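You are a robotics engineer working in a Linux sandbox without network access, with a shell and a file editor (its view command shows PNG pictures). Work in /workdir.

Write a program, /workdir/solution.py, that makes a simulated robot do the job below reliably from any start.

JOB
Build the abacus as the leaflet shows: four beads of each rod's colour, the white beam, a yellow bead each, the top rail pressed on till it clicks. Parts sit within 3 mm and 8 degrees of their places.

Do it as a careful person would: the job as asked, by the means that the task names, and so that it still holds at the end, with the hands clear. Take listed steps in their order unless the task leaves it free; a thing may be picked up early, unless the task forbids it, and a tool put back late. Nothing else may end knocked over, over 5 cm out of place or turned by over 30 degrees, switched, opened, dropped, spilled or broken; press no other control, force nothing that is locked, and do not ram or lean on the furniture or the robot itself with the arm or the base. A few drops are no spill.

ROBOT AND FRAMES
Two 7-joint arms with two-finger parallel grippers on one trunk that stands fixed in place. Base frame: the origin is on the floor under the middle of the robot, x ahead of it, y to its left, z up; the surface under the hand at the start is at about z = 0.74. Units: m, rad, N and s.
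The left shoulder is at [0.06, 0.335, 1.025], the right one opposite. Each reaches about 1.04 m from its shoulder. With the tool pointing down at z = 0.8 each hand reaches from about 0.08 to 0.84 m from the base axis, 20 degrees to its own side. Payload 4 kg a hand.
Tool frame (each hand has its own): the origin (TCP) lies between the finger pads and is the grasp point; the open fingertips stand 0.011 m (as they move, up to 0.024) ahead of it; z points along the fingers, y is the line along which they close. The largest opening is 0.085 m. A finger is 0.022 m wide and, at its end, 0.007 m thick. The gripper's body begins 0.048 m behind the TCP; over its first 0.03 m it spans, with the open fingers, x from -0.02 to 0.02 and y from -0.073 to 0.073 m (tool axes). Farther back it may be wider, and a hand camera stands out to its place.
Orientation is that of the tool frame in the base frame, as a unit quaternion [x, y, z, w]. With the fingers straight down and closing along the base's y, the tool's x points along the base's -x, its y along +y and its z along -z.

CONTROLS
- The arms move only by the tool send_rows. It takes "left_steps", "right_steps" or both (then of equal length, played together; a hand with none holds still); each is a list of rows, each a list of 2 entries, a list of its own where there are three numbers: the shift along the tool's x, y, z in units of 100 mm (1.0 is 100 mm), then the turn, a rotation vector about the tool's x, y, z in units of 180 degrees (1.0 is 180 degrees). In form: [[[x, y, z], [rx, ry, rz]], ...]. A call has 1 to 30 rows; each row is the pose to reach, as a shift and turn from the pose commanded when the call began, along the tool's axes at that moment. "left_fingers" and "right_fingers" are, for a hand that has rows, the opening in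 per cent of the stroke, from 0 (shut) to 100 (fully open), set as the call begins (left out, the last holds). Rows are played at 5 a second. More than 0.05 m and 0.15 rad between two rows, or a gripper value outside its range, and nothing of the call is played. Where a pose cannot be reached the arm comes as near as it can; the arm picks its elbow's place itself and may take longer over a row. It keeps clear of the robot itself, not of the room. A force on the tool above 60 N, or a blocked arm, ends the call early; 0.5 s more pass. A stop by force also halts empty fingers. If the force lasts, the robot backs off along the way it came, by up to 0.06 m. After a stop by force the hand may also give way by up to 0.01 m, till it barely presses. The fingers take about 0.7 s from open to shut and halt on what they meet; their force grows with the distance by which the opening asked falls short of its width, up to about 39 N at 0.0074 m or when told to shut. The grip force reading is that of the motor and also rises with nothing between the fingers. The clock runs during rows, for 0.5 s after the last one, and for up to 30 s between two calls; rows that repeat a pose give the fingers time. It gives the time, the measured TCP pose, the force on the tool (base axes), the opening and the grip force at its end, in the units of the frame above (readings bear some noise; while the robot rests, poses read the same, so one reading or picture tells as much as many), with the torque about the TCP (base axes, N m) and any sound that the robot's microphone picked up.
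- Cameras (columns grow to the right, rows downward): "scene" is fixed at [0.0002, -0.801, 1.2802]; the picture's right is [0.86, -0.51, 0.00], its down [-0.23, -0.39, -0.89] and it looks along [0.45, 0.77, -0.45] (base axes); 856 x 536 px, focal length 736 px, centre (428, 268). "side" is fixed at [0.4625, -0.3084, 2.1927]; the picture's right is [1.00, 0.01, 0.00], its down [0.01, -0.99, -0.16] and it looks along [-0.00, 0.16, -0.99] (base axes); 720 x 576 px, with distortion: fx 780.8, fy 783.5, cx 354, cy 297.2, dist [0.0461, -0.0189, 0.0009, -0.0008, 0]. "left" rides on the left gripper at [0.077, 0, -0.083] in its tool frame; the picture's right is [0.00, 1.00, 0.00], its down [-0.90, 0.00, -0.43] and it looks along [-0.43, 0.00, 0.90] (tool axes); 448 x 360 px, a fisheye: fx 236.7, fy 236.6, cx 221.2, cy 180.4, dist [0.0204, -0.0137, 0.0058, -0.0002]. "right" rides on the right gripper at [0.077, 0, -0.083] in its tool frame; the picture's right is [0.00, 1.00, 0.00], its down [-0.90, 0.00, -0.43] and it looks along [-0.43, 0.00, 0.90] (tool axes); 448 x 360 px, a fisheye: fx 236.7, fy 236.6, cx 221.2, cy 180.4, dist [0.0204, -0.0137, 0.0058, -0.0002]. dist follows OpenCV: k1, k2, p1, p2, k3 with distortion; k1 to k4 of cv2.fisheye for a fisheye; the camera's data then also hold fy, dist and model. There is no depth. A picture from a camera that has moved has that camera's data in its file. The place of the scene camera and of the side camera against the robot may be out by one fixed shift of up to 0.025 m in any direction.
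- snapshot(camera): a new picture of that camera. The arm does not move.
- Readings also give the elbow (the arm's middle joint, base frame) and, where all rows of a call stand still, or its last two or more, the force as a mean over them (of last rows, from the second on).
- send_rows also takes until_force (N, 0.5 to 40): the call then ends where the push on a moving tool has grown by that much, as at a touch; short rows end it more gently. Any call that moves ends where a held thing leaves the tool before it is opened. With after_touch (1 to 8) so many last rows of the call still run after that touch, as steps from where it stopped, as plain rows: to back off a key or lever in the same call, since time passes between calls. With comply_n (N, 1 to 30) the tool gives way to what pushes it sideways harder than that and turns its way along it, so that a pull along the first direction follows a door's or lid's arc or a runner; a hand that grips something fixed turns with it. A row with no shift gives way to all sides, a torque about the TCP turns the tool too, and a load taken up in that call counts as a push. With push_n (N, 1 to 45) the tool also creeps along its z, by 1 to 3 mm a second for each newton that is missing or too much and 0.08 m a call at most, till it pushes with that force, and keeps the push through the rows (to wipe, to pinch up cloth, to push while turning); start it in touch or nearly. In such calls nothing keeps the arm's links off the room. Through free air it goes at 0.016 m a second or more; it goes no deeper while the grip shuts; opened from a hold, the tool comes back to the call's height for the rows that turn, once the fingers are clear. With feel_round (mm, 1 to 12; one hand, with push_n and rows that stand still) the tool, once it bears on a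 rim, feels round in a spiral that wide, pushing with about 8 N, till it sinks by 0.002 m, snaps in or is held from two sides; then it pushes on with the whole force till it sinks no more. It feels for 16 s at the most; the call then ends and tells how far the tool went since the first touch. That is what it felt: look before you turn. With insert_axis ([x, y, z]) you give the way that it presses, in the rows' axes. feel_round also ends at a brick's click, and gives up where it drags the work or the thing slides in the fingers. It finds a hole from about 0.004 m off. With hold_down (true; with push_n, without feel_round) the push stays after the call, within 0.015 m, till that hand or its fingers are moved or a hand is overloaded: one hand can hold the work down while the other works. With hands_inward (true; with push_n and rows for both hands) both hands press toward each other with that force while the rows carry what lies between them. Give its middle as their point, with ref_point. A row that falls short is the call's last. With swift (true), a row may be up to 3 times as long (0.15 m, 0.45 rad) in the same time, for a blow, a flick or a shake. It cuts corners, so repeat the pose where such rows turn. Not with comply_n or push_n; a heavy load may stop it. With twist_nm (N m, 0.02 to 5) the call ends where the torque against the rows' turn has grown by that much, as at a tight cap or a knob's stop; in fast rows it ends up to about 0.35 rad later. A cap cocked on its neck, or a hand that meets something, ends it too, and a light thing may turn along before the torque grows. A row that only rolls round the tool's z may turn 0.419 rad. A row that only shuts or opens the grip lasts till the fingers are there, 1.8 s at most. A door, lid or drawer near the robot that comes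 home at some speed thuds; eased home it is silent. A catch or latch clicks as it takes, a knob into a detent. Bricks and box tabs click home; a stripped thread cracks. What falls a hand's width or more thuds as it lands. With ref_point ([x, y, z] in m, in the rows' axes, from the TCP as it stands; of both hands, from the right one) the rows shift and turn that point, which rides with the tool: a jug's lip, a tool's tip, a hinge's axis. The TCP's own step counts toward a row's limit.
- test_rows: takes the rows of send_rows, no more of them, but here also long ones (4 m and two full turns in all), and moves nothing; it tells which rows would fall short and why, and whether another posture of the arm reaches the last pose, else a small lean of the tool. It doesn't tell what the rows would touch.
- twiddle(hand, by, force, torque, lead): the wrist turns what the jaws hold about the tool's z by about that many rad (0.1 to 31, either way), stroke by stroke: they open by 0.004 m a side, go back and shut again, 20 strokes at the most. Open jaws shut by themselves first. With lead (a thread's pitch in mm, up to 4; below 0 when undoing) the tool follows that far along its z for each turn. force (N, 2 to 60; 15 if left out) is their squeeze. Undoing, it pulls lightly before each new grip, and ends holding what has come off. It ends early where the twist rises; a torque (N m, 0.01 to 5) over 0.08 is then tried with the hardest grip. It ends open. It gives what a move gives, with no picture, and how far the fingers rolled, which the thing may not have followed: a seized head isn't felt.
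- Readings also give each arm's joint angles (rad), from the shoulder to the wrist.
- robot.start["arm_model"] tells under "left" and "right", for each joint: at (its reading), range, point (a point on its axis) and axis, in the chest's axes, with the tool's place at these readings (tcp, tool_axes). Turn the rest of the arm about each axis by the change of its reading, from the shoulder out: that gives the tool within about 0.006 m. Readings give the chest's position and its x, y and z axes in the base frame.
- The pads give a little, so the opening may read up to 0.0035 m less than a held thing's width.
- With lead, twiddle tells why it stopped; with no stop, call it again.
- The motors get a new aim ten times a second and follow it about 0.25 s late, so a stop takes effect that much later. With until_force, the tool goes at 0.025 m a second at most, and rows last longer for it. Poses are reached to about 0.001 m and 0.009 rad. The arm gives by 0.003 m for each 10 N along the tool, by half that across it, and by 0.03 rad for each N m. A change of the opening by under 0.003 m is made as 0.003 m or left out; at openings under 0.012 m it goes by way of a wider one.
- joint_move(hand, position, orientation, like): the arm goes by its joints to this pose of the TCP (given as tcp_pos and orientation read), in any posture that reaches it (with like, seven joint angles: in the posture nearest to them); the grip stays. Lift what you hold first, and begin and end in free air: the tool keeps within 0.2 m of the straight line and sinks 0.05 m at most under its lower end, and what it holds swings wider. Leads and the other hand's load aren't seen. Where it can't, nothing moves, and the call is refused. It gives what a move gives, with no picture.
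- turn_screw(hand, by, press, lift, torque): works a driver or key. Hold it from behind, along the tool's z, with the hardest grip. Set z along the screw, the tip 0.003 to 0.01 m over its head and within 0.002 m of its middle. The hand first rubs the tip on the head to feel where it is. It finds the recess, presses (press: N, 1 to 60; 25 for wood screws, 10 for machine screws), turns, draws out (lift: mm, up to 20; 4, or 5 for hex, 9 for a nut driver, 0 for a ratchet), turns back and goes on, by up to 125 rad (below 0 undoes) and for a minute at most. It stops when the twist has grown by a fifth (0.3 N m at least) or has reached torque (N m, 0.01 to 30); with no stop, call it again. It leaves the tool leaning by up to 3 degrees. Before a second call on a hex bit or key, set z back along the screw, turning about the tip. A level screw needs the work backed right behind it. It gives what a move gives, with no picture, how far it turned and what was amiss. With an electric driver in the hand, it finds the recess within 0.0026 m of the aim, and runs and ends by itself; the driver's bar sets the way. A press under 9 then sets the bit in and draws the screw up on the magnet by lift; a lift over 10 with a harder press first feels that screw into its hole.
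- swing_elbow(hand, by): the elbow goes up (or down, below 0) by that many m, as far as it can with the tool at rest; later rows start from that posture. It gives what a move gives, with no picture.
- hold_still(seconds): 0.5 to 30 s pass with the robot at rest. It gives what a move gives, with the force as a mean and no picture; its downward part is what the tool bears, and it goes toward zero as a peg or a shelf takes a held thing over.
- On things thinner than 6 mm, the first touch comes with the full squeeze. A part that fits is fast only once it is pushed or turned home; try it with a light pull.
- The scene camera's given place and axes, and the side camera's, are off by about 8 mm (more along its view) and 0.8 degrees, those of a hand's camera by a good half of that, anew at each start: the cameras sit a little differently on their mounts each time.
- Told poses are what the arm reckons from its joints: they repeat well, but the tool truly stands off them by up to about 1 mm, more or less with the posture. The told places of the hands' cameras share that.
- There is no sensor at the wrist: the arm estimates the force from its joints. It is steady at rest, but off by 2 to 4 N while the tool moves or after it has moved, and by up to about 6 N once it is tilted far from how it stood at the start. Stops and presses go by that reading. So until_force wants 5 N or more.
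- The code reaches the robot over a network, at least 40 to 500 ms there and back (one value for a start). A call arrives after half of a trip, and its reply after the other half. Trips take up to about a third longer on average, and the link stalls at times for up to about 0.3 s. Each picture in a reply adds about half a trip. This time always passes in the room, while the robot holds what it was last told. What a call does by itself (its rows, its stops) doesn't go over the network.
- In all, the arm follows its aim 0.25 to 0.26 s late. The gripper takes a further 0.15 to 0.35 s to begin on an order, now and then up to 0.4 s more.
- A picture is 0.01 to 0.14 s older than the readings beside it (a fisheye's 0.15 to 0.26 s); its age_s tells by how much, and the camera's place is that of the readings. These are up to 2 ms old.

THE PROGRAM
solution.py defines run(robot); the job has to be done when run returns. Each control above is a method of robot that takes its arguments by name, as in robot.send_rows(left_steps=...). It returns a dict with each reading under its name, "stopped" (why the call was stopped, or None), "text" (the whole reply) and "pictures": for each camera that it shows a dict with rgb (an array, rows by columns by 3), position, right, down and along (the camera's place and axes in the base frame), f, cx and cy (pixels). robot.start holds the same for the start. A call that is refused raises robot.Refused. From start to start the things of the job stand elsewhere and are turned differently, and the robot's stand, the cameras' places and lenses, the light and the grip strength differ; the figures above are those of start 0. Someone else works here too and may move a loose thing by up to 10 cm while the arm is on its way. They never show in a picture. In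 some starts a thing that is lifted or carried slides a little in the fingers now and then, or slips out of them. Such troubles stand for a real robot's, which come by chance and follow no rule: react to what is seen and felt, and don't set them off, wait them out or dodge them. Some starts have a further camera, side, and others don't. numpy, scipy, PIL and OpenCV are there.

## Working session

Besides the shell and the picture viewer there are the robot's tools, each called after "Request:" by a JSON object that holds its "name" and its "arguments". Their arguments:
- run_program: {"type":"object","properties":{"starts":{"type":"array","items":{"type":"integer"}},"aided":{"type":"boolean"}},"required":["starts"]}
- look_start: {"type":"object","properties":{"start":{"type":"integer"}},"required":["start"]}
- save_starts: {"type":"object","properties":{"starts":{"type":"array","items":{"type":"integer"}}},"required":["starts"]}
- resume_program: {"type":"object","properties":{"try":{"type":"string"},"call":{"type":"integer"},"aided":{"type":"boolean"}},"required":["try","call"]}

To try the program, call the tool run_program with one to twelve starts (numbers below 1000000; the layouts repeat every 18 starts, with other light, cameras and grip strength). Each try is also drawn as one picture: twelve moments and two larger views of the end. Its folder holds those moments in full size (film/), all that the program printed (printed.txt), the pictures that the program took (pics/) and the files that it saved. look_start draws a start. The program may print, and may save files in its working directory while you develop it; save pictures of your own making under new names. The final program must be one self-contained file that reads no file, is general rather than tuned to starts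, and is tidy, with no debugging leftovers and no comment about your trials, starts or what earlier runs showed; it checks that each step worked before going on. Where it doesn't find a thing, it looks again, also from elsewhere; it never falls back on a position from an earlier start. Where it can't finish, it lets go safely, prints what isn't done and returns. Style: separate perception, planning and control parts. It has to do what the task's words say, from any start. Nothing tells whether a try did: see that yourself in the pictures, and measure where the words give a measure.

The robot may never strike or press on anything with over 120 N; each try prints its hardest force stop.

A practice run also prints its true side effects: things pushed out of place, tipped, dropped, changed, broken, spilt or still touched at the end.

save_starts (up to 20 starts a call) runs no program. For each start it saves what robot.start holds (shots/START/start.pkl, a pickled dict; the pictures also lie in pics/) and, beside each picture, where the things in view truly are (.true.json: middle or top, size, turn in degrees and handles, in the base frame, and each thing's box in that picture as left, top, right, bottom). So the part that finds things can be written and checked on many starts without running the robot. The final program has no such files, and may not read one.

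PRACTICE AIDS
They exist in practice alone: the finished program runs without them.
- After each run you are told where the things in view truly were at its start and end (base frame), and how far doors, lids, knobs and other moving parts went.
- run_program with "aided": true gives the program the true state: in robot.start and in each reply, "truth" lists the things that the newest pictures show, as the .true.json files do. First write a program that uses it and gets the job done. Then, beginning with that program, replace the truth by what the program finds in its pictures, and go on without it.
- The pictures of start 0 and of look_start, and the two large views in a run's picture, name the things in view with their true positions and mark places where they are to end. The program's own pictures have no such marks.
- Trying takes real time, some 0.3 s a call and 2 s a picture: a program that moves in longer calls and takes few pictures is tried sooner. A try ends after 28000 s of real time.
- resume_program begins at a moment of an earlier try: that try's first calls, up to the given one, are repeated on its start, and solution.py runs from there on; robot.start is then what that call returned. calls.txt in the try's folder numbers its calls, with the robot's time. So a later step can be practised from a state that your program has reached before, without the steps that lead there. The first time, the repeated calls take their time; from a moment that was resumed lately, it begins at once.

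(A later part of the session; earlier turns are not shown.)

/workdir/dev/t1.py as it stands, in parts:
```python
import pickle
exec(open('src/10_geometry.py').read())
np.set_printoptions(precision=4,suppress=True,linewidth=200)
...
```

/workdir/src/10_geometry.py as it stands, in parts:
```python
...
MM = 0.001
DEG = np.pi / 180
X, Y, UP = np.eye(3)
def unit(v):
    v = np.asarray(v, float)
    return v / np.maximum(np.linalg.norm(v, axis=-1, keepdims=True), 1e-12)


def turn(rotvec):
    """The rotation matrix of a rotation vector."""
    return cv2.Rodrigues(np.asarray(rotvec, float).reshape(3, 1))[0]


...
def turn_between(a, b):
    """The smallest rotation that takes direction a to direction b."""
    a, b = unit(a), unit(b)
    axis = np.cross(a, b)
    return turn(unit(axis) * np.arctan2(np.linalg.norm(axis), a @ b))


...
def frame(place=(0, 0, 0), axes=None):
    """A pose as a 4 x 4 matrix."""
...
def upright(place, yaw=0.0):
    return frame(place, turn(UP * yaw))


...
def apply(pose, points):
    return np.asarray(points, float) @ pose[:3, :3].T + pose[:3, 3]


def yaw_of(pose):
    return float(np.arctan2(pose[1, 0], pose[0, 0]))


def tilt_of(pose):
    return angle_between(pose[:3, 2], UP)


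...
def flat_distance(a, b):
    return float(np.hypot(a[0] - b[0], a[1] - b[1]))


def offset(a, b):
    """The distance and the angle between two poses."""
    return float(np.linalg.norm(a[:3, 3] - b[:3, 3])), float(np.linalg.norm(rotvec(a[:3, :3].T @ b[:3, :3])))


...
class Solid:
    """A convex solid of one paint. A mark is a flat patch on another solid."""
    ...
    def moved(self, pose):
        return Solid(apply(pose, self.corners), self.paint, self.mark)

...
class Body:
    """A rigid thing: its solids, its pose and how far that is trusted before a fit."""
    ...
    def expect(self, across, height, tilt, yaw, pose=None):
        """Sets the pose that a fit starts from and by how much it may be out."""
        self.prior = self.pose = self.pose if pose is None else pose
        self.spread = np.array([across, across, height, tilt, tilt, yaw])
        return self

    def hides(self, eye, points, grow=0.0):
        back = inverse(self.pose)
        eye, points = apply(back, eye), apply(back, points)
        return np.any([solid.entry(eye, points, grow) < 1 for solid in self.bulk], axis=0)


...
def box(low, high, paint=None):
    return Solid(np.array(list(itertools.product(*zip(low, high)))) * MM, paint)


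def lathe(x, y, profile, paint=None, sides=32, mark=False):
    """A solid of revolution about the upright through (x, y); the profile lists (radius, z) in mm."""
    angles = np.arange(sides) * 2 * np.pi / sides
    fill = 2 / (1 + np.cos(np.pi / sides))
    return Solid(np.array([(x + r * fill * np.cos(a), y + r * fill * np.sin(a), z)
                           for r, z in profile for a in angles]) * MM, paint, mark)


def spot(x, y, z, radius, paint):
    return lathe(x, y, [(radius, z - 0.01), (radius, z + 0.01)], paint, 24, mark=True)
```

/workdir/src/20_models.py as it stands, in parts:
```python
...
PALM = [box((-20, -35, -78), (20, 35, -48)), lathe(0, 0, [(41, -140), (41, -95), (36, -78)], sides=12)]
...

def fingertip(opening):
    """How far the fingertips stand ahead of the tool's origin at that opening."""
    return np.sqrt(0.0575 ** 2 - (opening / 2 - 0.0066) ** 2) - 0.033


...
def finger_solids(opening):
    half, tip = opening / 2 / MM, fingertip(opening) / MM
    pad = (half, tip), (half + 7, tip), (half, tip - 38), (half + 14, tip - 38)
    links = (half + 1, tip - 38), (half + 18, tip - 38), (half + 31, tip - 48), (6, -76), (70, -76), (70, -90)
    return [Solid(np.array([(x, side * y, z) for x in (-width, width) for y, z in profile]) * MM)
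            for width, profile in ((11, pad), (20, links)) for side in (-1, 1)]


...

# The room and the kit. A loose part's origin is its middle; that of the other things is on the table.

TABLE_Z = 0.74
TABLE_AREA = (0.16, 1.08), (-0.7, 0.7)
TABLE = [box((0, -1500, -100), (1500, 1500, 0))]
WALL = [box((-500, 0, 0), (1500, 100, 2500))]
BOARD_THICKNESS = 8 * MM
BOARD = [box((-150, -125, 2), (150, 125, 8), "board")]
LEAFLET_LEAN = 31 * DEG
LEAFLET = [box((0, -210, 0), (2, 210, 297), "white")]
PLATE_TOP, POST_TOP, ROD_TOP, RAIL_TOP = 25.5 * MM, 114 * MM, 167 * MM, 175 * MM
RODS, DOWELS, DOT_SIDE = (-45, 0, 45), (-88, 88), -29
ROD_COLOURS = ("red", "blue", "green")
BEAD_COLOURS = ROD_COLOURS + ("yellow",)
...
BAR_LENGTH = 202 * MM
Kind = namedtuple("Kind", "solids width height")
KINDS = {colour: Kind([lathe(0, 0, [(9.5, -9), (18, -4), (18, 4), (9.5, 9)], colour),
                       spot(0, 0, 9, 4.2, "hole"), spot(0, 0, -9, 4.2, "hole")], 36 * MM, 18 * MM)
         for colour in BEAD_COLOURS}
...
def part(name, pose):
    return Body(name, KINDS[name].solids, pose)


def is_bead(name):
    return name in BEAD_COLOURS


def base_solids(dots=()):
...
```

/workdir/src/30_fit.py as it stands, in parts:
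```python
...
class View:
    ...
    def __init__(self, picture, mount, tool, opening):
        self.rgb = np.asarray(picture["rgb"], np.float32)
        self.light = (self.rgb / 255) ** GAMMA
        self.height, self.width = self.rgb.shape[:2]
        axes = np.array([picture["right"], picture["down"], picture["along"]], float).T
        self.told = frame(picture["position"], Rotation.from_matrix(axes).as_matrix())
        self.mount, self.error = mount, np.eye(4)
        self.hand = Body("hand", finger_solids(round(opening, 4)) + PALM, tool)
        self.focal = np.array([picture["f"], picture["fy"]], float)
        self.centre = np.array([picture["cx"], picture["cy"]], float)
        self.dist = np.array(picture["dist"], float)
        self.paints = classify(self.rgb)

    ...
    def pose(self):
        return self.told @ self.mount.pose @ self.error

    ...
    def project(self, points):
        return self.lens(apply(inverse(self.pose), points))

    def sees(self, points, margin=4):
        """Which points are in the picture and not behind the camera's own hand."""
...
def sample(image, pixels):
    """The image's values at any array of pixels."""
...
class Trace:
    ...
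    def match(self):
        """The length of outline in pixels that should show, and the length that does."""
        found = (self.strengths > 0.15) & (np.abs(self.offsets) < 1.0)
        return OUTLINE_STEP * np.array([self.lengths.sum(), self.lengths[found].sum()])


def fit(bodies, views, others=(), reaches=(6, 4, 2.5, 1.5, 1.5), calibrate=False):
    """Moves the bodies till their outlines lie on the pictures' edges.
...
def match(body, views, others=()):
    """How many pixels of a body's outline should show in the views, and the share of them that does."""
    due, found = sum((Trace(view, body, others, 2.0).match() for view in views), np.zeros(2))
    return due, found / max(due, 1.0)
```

View /workdir/dev/a.png

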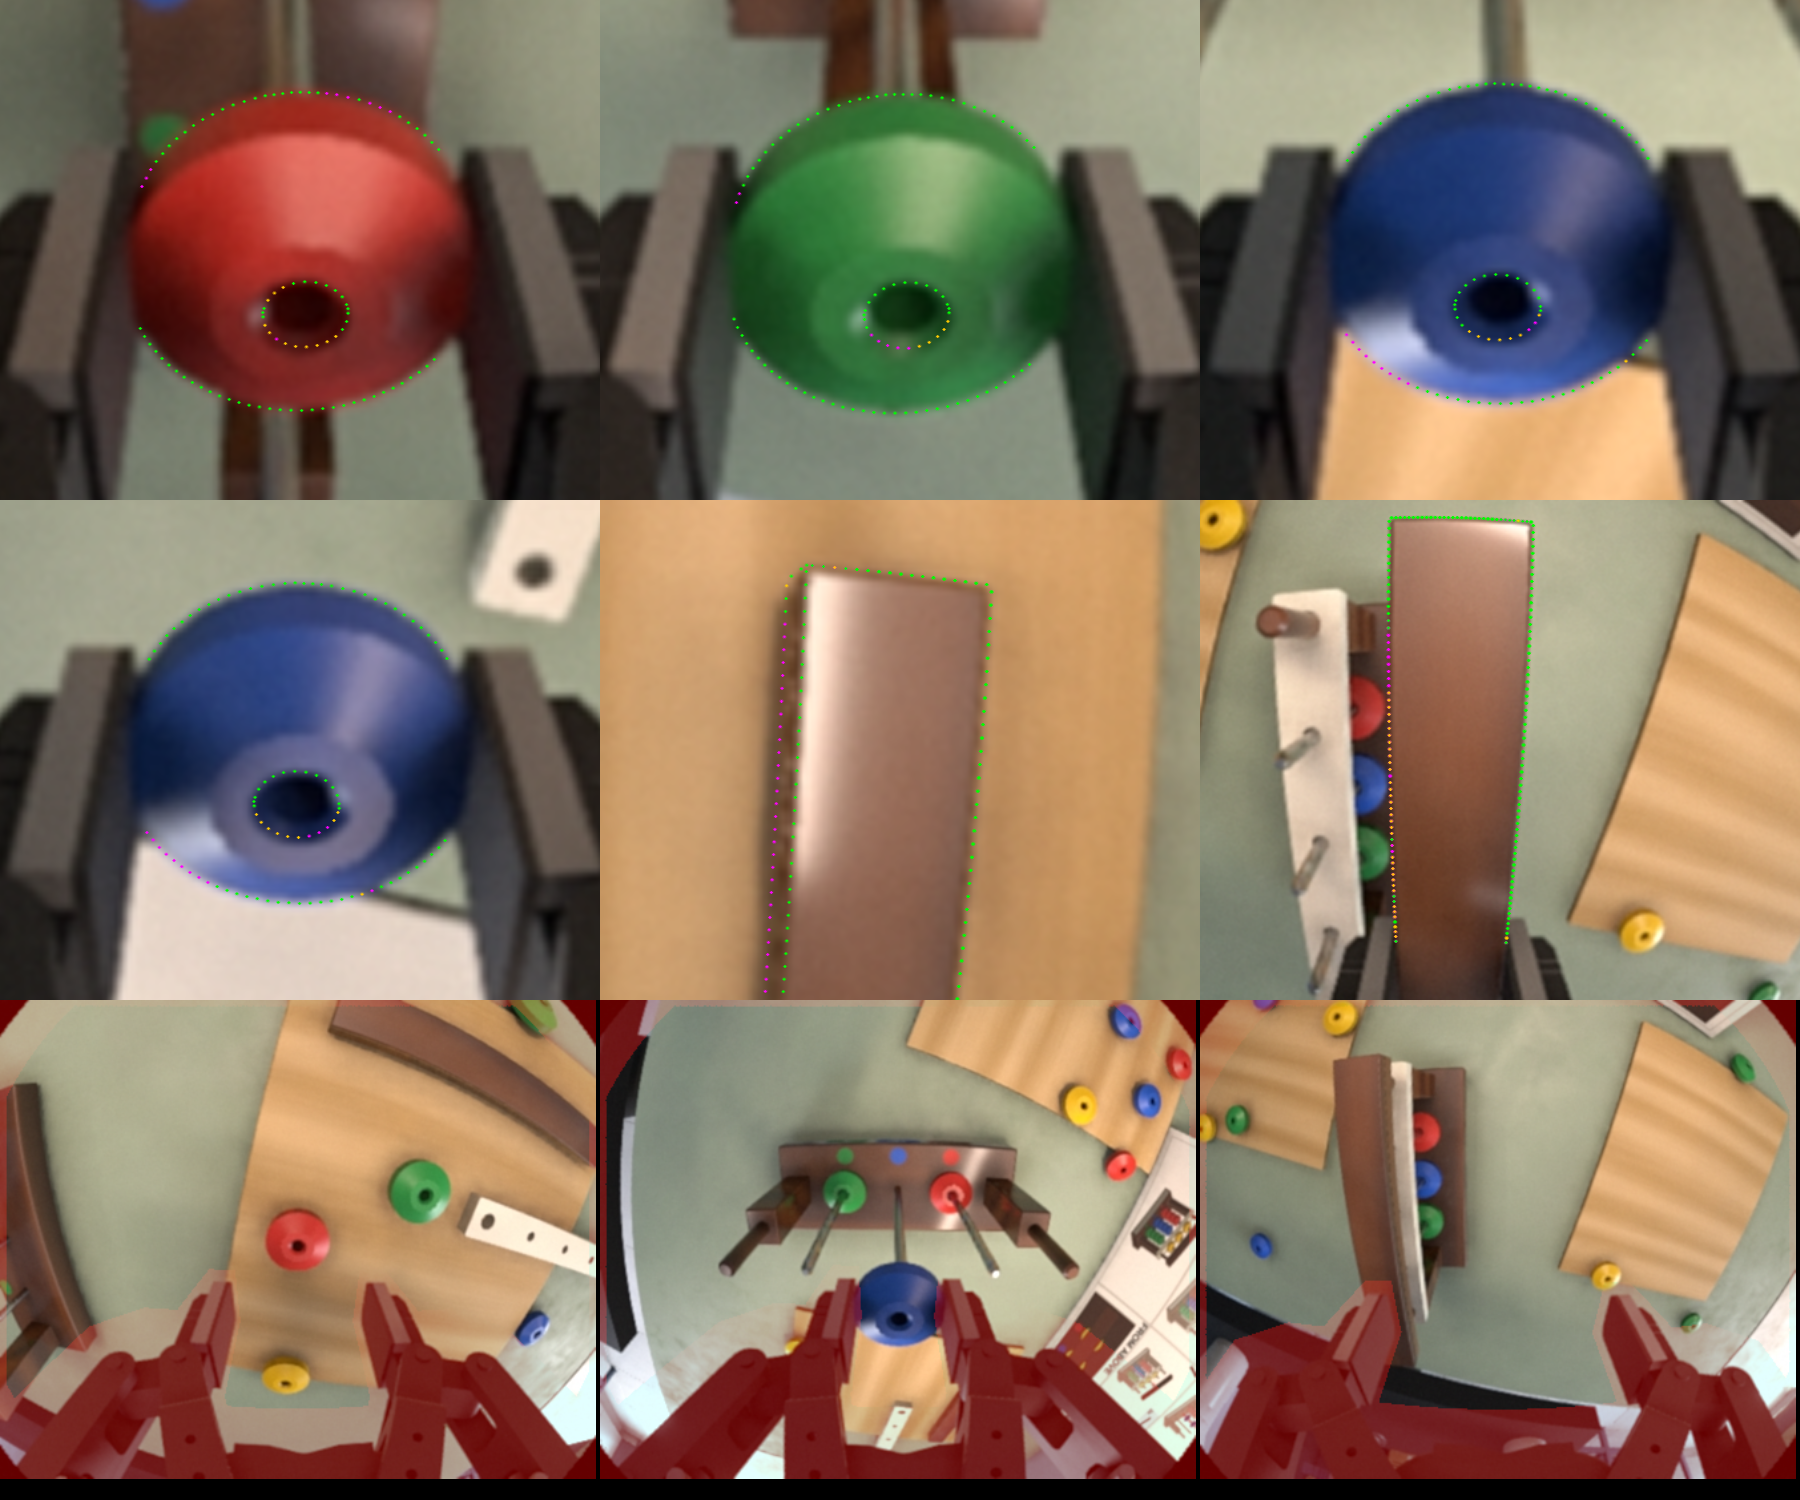

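```bash
cd /workdir && python - <<'E'
p='src/20_models.py';s=open(p).read()
a=s.index('PALM = ');b=s.index('def fingertip')
s=s[:a]+'''PALM = box((-20, -35, -90), (20, 35, -60))
HAND_BACK = [box((-20, -35, -78), (20, 35, -48)), lathe(0, 0, [(41, -140), (41, -95), (36, -78)], sides=12),
             lathe(0, 0, [(47, -360), (47, -140)], sides=12), box((35, -18, -122), (107, 18, -75)),
             box((30, -47, -182), (93, 47, -146)), box((-63, -22, -128), (-35, 22, -87))]


'''+s[b:]
a=s.index('    pad = (half, tip)');b=s.index('# The room and the kit')
s=s[:a]+'''    pad = (11, half, tip), (11, half + 7, tip), (11, half, tip - 38), (11, half + 14, tip - 38)
    links = ((20, half + 1, tip - 39), (20, half + 13, tip - 39), (14, half + 31, tip - 46),
             (20, 6, -76), (15, 70, -72), (15, 70, -90))
    return [Solid(np.array([(face * x, side * y, z) for x, y, z in profile for face in (-1, 1)]) * MM)
            for profile in (pad, links) for side in (-1, 1)]


def hand_solids(opening):
    return finger_solids(round(opening, 4)) + HAND_BACK


'''+s[b:]
s=s.replace('''colour),
                       spot(0, 0, 9, 4.2''','''colour), spot(0, 0, 4, 18, "edge"),
                       spot(0, 0, 9, 4.2''')
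s=s.replace("paint, 24, mark=True)","paint, mark=True)")
open(p,'w').write(s)
p='src/10_geometry.py';s=open(p).read()
s=s.replace("paint, 24, mark=True)","paint, mark=True)")
open(p,'w').write(s)
p='src/30_fit.py';s=open(p).read()
s=s.replace("finger_solids(round(opening, 4)) + PALM, tool","finger_solids(round(opening, 4)) + [PALM], tool")
open(p,'w').write(s)
E
cat > src/40_search.py <<'E'


class Floorplan:
    """The views laid onto one level of the room, cell by cell."""

    def __init__(self, views, z, area, cell, hiders=()):
        (x0, x1), (y0, y1) = area
        self.z, self.cell = z, cell
        self.xs, self.ys = np.arange(x0, x1, cell), np.arange(y0, y1, cell)
        self.shape = len(self.xs), len(self.ys)
        points = np.stack([*np.meshgrid(self.xs, self.ys, indexing="ij"), np.full(self.shape, z)], -1).reshape(-1, 3)
        self.layers = []
        for view in views:
            steep = -unit(points - view.eye)[:, 2]
            seen = steep > 0.4
            seen[seen] = view.sees(points[seen])
            for body in hiders:
                seen[seen] = ~body.hides(view.eye, points[seen], 2 * MM)
            self.layers.append((view, view.project(points), (seen * steep ** 4).reshape(self.shape)))
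        self.weight = sum(weight for _, _, weight in self.layers)
        self.seen = (self.weight > 0).astype(np.float32)

    def paint(self, name):
        total = sum(sample(view.paints[name], pixels).reshape(self.shape) * weight
                    for view, pixels, weight in self.layers)
        return (total / np.maximum(self.weight, 1e-9)).astype(np.float32)

    def peaks(self, name, pattern, size, yaws, count, apart):
        """The best (contrast, place, yaw) of a pattern that gives the masks of a thing and of its surroundings."""
        paint = self.paint(name)
        steps = np.arange(-int(size / self.cell), int(size / self.cell) + 1) * self.cell
        dx, dy = np.meshgrid(steps, steps, indexing="ij")
        scores = []
        for yaw in yaws:
            means, shown = [], True
            for mask in pattern(dx * np.cos(yaw) + dy * np.sin(yaw), dy * np.cos(yaw) - dx * np.sin(yaw)):
                kernel = (mask / mask.sum()).astype(np.float32)
                total, share = (cv2.filter2D(image, -1, kernel, borderType=cv2.BORDER_CONSTANT)
                                for image in (paint, self.seen))
                means.append(total / np.maximum(share, 0.01))
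                shown = shown & (share > 0.5)
            scores.append(np.where(shown, means[0] - means[1], 0))
        best, which = np.max(scores, 0), np.argmax(scores, 0)
        found = []
        while len(found) < count and best.max() > 0.2:
            i, j = np.unravel_index(best.argmax(), self.shape)
            found.append((best[i, j], np.array([self.xs[i], self.ys[j], self.z]), yaws[which[i, j]]))
            best[np.hypot(*np.meshgrid(self.xs - self.xs[i], self.ys - self.ys[j], indexing="ij")) < apart] = 0
        return found


HALF_TURN = np.arange(-90, 90, 4) * DEG


def rectangle(length, width, rim):
    def pattern(x, y):
        out = np.maximum(np.abs(x) - length / 2, np.abs(y) - width / 2)
        return out < -2 * MM, (out > 4 * MM) & (out < 4 * MM + rim)
    return pattern


def disc(x, y):
    r = np.hypot(x, y)
    return (r > 6 * MM) & (r < 16 * MM), (r > 25 * MM) & (r < 33 * MM)


def leaflet_foot(x, y):
    return ((x > 0) & (x < 0.014) & (np.abs(y) < 0.21),
            (x > -0.02) & (x < 0.014) & (np.abs(y) < 0.24) & ((x < -0.004) | (np.abs(y) > 0.215)))


def around(place, radius):
    return (place[0] - radius, place[0] + radius), (place[1] - radius, place[1] + radius)


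def showing(body, views, others=(), count=5):
    """The views that show most of a body."""
    probes = apply(body.pose, np.concatenate([solid.corners[::max(1, len(solid.corners) // 12)]
                                              for solid in body.bulk]))
    rated = []
    for view in views:
        seen = view.sees(probes)
        for other in others:
            if other is not body and seen.any():
                seen[seen] = ~other.hides(view.eye, probes[seen])
        if seen.mean() > 0.25:
            rated.append((seen.mean() / np.linalg.norm(view.eye - body.place), view))
    return [view for _, view in sorted(rated, key=lambda pair: -pair[0])[:count]]


def fit_and_rate(body, views, others, reaches):
    """Fits a body and gives the share of its outline that the views bear out."""
    fit([body], views, others, reaches)
    due, share = match(body, views, others)
    return share if due > 30 else 0.0


def best_fitted(guesses, views, others, least, reaches=(10, 7, 4, 2.5, 1.5)):
    """The guess that the pictures bear out best once it is fitted, if any does well enough."""
    rated = [(fit_and_rate(body, showing(body, views, others), others, reaches), body) for body in guesses]
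    share, body = max(rated, key=lambda pair: pair[0], default=(0, None))
    return body if share >= least else None


def read_dots(base, views, others):
    """The colours of the three dots by the rods, and how clearly the faintest of them shows."""
    colours, clearness = [], []
    for x in RODS:
        point = apply(base.pose, np.array([[x * MM, DOT_SIDE * MM, PLATE_TOP + MM]]))
        shares = [[sample(view.paints[colour], view.project(point))[0] for colour in ROD_COLOURS] for view in views
                  if view.sees(point)[0] and not any(body.hides(view.eye, point)[0] for body in [base, *others])]
        shares = np.mean(shares, axis=0) if shares else np.zeros(3)
        colours.append(ROD_COLOURS[shares.argmax()])
        clearness.append(shares.max())
    return tuple(colours), min(clearness) if len(set(colours)) == 3 else 0.0


def find_base(views, solids, others):
    """The base, with whatever solids it carries, and the colours of its rods; None if it does not show."""
    plan = Floorplan(views, TABLE_Z + PLATE_TOP, TABLE_AREA, 4 * MM, others)
    for _, place, yaw in plan.peaks("brown", rectangle(0.21, 0.08, 0.02), 0.14, HALF_TURN, 6, 0.04):
        for half_turn in (0, np.pi):
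            guess = Body("base", solids, upright(place - UP * PLATE_TOP, yaw + half_turn))
            base = best_fitted([guess.expect(0.02, 2 * MM, 0.2 * DEG, 0.2)], views, others, 0.4, (12, 9, 6, 4, 2.5, 2))
            if base:
                dots, clearness = read_dots(base, views, others)
                if clearness > 0.3:
                    return base, dots
    return None


def find_leaflet(views):
    plan = Floorplan(views, TABLE_Z + 5 * MM, ((0.6, 1.1), TABLE_AREA[1]), 4 * MM)
    lean = frame(axes=turn(Y * LEAFLET_LEAN))
    guesses = [Body("leaflet", LEAFLET, upright(place, yaw) @ lean).expect(0.02, 2 * MM, 0.5 * DEG, 0.1)
               for _, place, yaw in plan.peaks("paper", leaflet_foot, 0.25, np.arange(-30, 31, 2) * DEG, 4, 0.05)]
    return best_fitted(guesses, views, (), 0.3)


def find_boards(views, others):
    plan = Floorplan(views, TABLE_Z + BOARD_THICKNESS, TABLE_AREA, 6 * MM, others)
    boards = []
    for contrast, place, yaw in plan.peaks("board", rectangle(0.3, 0.25, 0.02), 0.23, HALF_TURN, 2, 0.25):
        if contrast > 0.35:
            board = Body("board", BOARD, upright(place - UP * BOARD_THICKNESS, yaw))
            fit([board.expect(0.01, 0.1 * MM, 0.01 * DEG, 0.1)], showing(board, views), others, (10, 7, 4, 2.5, 1.5))
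            boards.append(board)
    return boards


def find_table_edge(views):
    """The y of the table's left edge, or None."""
    plan = Floorplan(views, TABLE_Z, ((0.3, 0.7), (0.4, 0.9)), 5 * MM)
    table = ndimage.uniform_filter(plan.paint("table"), 3) > 0.5
    ends = [plan.ys[np.flatnonzero(row)[-1]] for row in table if row.any()]
    return float(np.median(ends)) if len(ends) > 10 else None


def find_bar(name, views, others, area=TABLE_AREA):
    """The beam or the rail where it lies, or None."""
    kind = KINDS[name]
    plan = Floorplan(views, TABLE_Z + 4 * MM + kind.height, area, 3 * MM, others)
    peaks = plan.peaks("paper" if name == "beam" else "brown", rectangle(BAR_LENGTH, kind.width, 0.012),
                       0.125, HALF_TURN, 4, 0.06)
    guesses = [part(name, upright(place - UP * kind.height / 2, yaw)).expect(0.015, 5 * MM, 1.5 * DEG, 0.1)
               for _, place, yaw in peaks]
    return best_fitted(guesses, views, others, 0.55)


def settle_bead(bead, views, others):
    """Fits a bead as lying flat, and as leaning each way where that does not suit the pictures."""
    share = fit_and_rate(bead.expect(8 * MM, 5 * MM, 15 * DEG, 0.01), views, others, (7, 4, 2.5, 1.5))
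    trials, place = [(share, bead.pose)], bead.place
    if share < 0.75 or tilt_of(bead.pose) > 6 * DEG:
        leans = [(30, way) for way in range(0, 360, 60)] + [(85, way) for way in range(0, 180, 45)]
        for lean, way in leans:
            if lean < 45 or max(share for share, _ in trials) < 0.6:
                axes = turn(turn(UP * way * DEG) @ X * lean * DEG)
                bead.expect(8 * MM, 5 * MM, 15 * DEG, 15 * DEG, frame(place, axes))
                trials.append((fit_and_rate(bead, views, others, (5, 3, 2, 1.5)), bead.pose))
    share, bead.pose = max(trials, key=lambda pair: pair[0])
    return share


def find_beads(views, others, known, area=TABLE_AREA):
    """The loose beads that the views show, besides the known ones."""
    plan = Floorplan(views, TABLE_Z + 0.014, area, 3 * MM, others)
    found = []

    def is_new(place, apart):
        return all(bead.name != colour or np.linalg.norm(bead.place - place) > apart for bead in known + found)

    for colour in BEAD_COLOURS:
        for contrast, place, _ in plan.peaks(colour, disc, 0.035, [0.0], 7, 0.028):
            if contrast > 0.3 and is_new(place, 0.018):
                bead = part(colour, frame(place))
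                if (settle_bead(bead, showing(bead, views, others, 4), others) > 0.45
                        and TABLE_Z + 4 * MM < bead.place[2] < TABLE_Z + 0.06 and is_new(bead.place, 0.015)):
                    found.append(bead)
    return found


def find_in_hand(held, view, others):
    """Fits a part to the picture of the hand that holds it; gives the share of its outline that shows."""
    start, tool = held.pose, view.hand.pose
    trials = []
    for slide, sink, pivot in ((0, 0, 0), (0, 0, 20), (0, 0, -20), (7, 0, 0), (-7, 0, 0), (0, 7, 0), (0, 0, 40), (0, 0, -40)):
        guess = frame(start[:3, 3] + tool[:3, :3] @ [slide * MM, 0, sink * MM],
                      turn(tool[:3, 1] * pivot * DEG / (1 if is_bead(held.name) else 4)) @ start[:3, :3])
        tilt = 8 * DEG if is_bead(held.name) else 3 * DEG
        share = fit_and_rate(held.expect(4 * MM, 4 * MM, tilt, tilt, guess), [view], others, (9, 6, 4, 2.5, 1.5, 1.5))
        trials.append((share, held.pose))
        if share > 0.8:
            break
    share, held.pose = max(trials, key=lambda pair: pair[0])
    return share
E
cat > src/50_scene.py <<'E'


def upside_up(body):
    """Gives a part that is the same both ways up the pose in which its z points upward; a bead gets no spin."""
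    axis = body.pose[:3, 2] * np.sign(body.pose[2, 2])
    if is_bead(body.name):
        body.pose = frame(body.place, turn_between(UP, axis))
    elif body.pose[2, 2] < 0:
        body.pose = body.pose @ frame(axes=turn(X * np.pi))
    return body


class Scene:
    """What is known of the table, kept up to date from the hands' pictures."""

    NEAREST_WALL = 0.55

    def __init__(self):
        self.table = Body("table", TABLE, frame(UP * TABLE_Z))
        self.wall = Body("wall", WALL, frame(Y * self.NEAREST_WALL))
        self.base = self.leaflet = self.dots = None
        self.boards, self.loose = [], []

    @property
    def standing(self):
        return [body for body in (self.base, self.leaflet) if body]

    @property
    def floors(self):
        return [self.table] + self.boards

    def obstacles(self, but=None):
        return [body for body in self.standing + [self.wall] + self.loose if body is not but]

    def parts(self, name):
        return [body for body in self.loose if body.name == name]

    def place_base(self, views):
        """Searches the views for the base; tells whether it was found."""
        found = find_base(views, self.base.solids if self.base else base_solids(), [self.leaflet] if self.leaflet else [])
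        if found is None or self.dots not in (None, found[1]):
            return False
        if self.base is None:
            self.dots = found[1]
            self.base = Body("base", base_solids(self.dots), found[0].pose)
        self.base.pose = found[0].pose
        return True

    def place_room(self, views):
        self.leaflet = find_leaflet(views) or self.leaflet
        edge = find_table_edge(views)
        if edge:
            self.wall.pose = frame(Y * max(edge, self.NEAREST_WALL))

    def calibrate(self, views):
        """Fits the cameras' mounts to the base and the beads, which all views must show in the same places."""
        beads = [bead.expect(6 * MM, 6 * MM, 10 * DEG, 0.01) for bead in find_beads(views, self.standing, [])]
        self.base.expect(6 * MM, 0.2 * MM, 0.1 * DEG, 2 * DEG, upright((*self.base.place[:2], TABLE_Z), yaw_of(self.base.pose)))
        fit([self.base] + beads, views, self.standing[1:], (7, 5, 3, 2, 1.5, 1.5), calibrate=True)

    def take_stock(self, views):
        """Finds the boards and all loose parts anew."""
        self.boards = find_boards(views, self.standing) or self.boards
        self.loose = []
        self._discover(views, TABLE_AREA, ("beam", "rail"))

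    def _discover(self, views, area, bars):
        for name in bars:
            bar = None if self._is_built_in(name) else find_bar(name, views, self.standing, area)
            if bar:
                self.loose.append(self._rested(bar, views))
        self.loose += [self._rested(bead, views) for bead in find_beads(views, self.standing, self.loose, area)]

    def _is_built_in(self, name):
        return name in self.built

    def _rested(self, body, views):
        """Lays a part that is about level flat on the table or a board, and fits it there."""
        upside_up(body)
        foot = body.place[2] - KINDS[body.name].height / 2
        floor = min((TABLE_Z, TABLE_Z + BOARD_THICKNESS), key=lambda z: abs(z - foot))
        if tilt_of(body.pose) < (8 if is_bead(body.name) else 1.5) * DEG and abs(foot - floor) < 3 * MM:
            flat = upright(body.place + UP * (floor - foot), yaw_of(body.pose))
            fit([body.expect(3 * MM, 0.02 * MM, 0.01 * DEG, 2 * DEG, flat)], showing(body, views, self.standing, 3),
                self.standing, (3, 2, 1.5))
        return upside_up(body)

    def check_base(self, view, others=()):
        """Refits the base to one view: True if it shows in its place, False if it does not, None if out of sight."""
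        base, before = self.base, self.base.pose
        others = [*others, *self.standing[1:]]
        if match(base, [view], others)[0] < 200:
            return None
        for across, reaches in ((2 * MM, (3, 2, 1.5)), (8 * MM, (12, 8, 5, 3, 2, 1.5))):
            base.expect(across, 0.3 * MM, 0.1 * DEG, 5 * across, upright((*before[:2, 3], TABLE_Z), yaw_of(before)))
            if fit_and_rate(base, [view], others, reaches) > 0.55:
                return True
        base.pose = before
        return False

    def review(self, views, place, radius, held=()):
        """Brings the parts round a place up to date: refits them, drops those that are gone and adds new ones."""
        for board in self.boards:
            if flat_distance(board.place, place) < 0.2 + radius:
                fit([board.expect(MM, 0.1 * MM, 0.01 * DEG, 0.3 * DEG)], views, self.obstacles(), (3, 2, 1.5))
        for body in list(self.loose):
            extent = 0 if is_bead(body.name) else BAR_LENGTH / 2
            others = self.obstacles(body) + list(held)
            if flat_distance(body.place, place) < radius + extent and showing(body, views[-1:], others):
                tilt = 8 * DEG if is_bead(body.name) else 2 * DEG
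                fit([body.expect(5 * MM, 2 * MM, tilt, 3 * DEG)], views, others, (6, 4, 2.5, 1.5))
                if match(body, views[-1:], others)[1] > 0.5:
                    self._rested(body, views)
                else:
                    self.loose.remove(body)
        missing = [name for name in ("beam", "rail") if not self.parts(name) and name not in [h.name for h in held]]
        self._discover(views[-1:], around(place, radius + 0.1), missing)

    def shows_seated(self, step, views):
        """Whether the views show the step's part in its seat."""
        seat = self.base.pose @ step.seat
        body = Body(step.name, KINDS[step.name].solids[:1 if is_bead(step.name) else None], seat)
        share = fit_and_rate(body.expect(MM, MM, 0.5 * DEG, 0.5 * DEG), views, [self.base], (2.5, 1.5))
        distance, angle = offset(body.pose, seat)
        return share > 0.5 and distance < 3 * MM and angle < 4 * DEG

    def build_in(self, step):
        self.base.solids = self.base.solids + [solid.moved(step.seat) for solid in KINDS[step.name].solids
                                               if not solid.mark]
        self.built.append(step.name)
E
sed -i 's/        self.boards, self.loose = \[\], \[\]/        self.boards, self.loose, self.built = [], [], []/' src/50_scene.py
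python - <<'E'
p='/workdir/src/50_scene.py';s=open(p).read()
s=s.replace('''None if self._is_built_in(name) else''','''None if name in self.built else''').replace('''    def _is_built_in(self, name):
        return name in self.built

''','')
open(p,'w').write(s)
E
```

```text
(no output)
```

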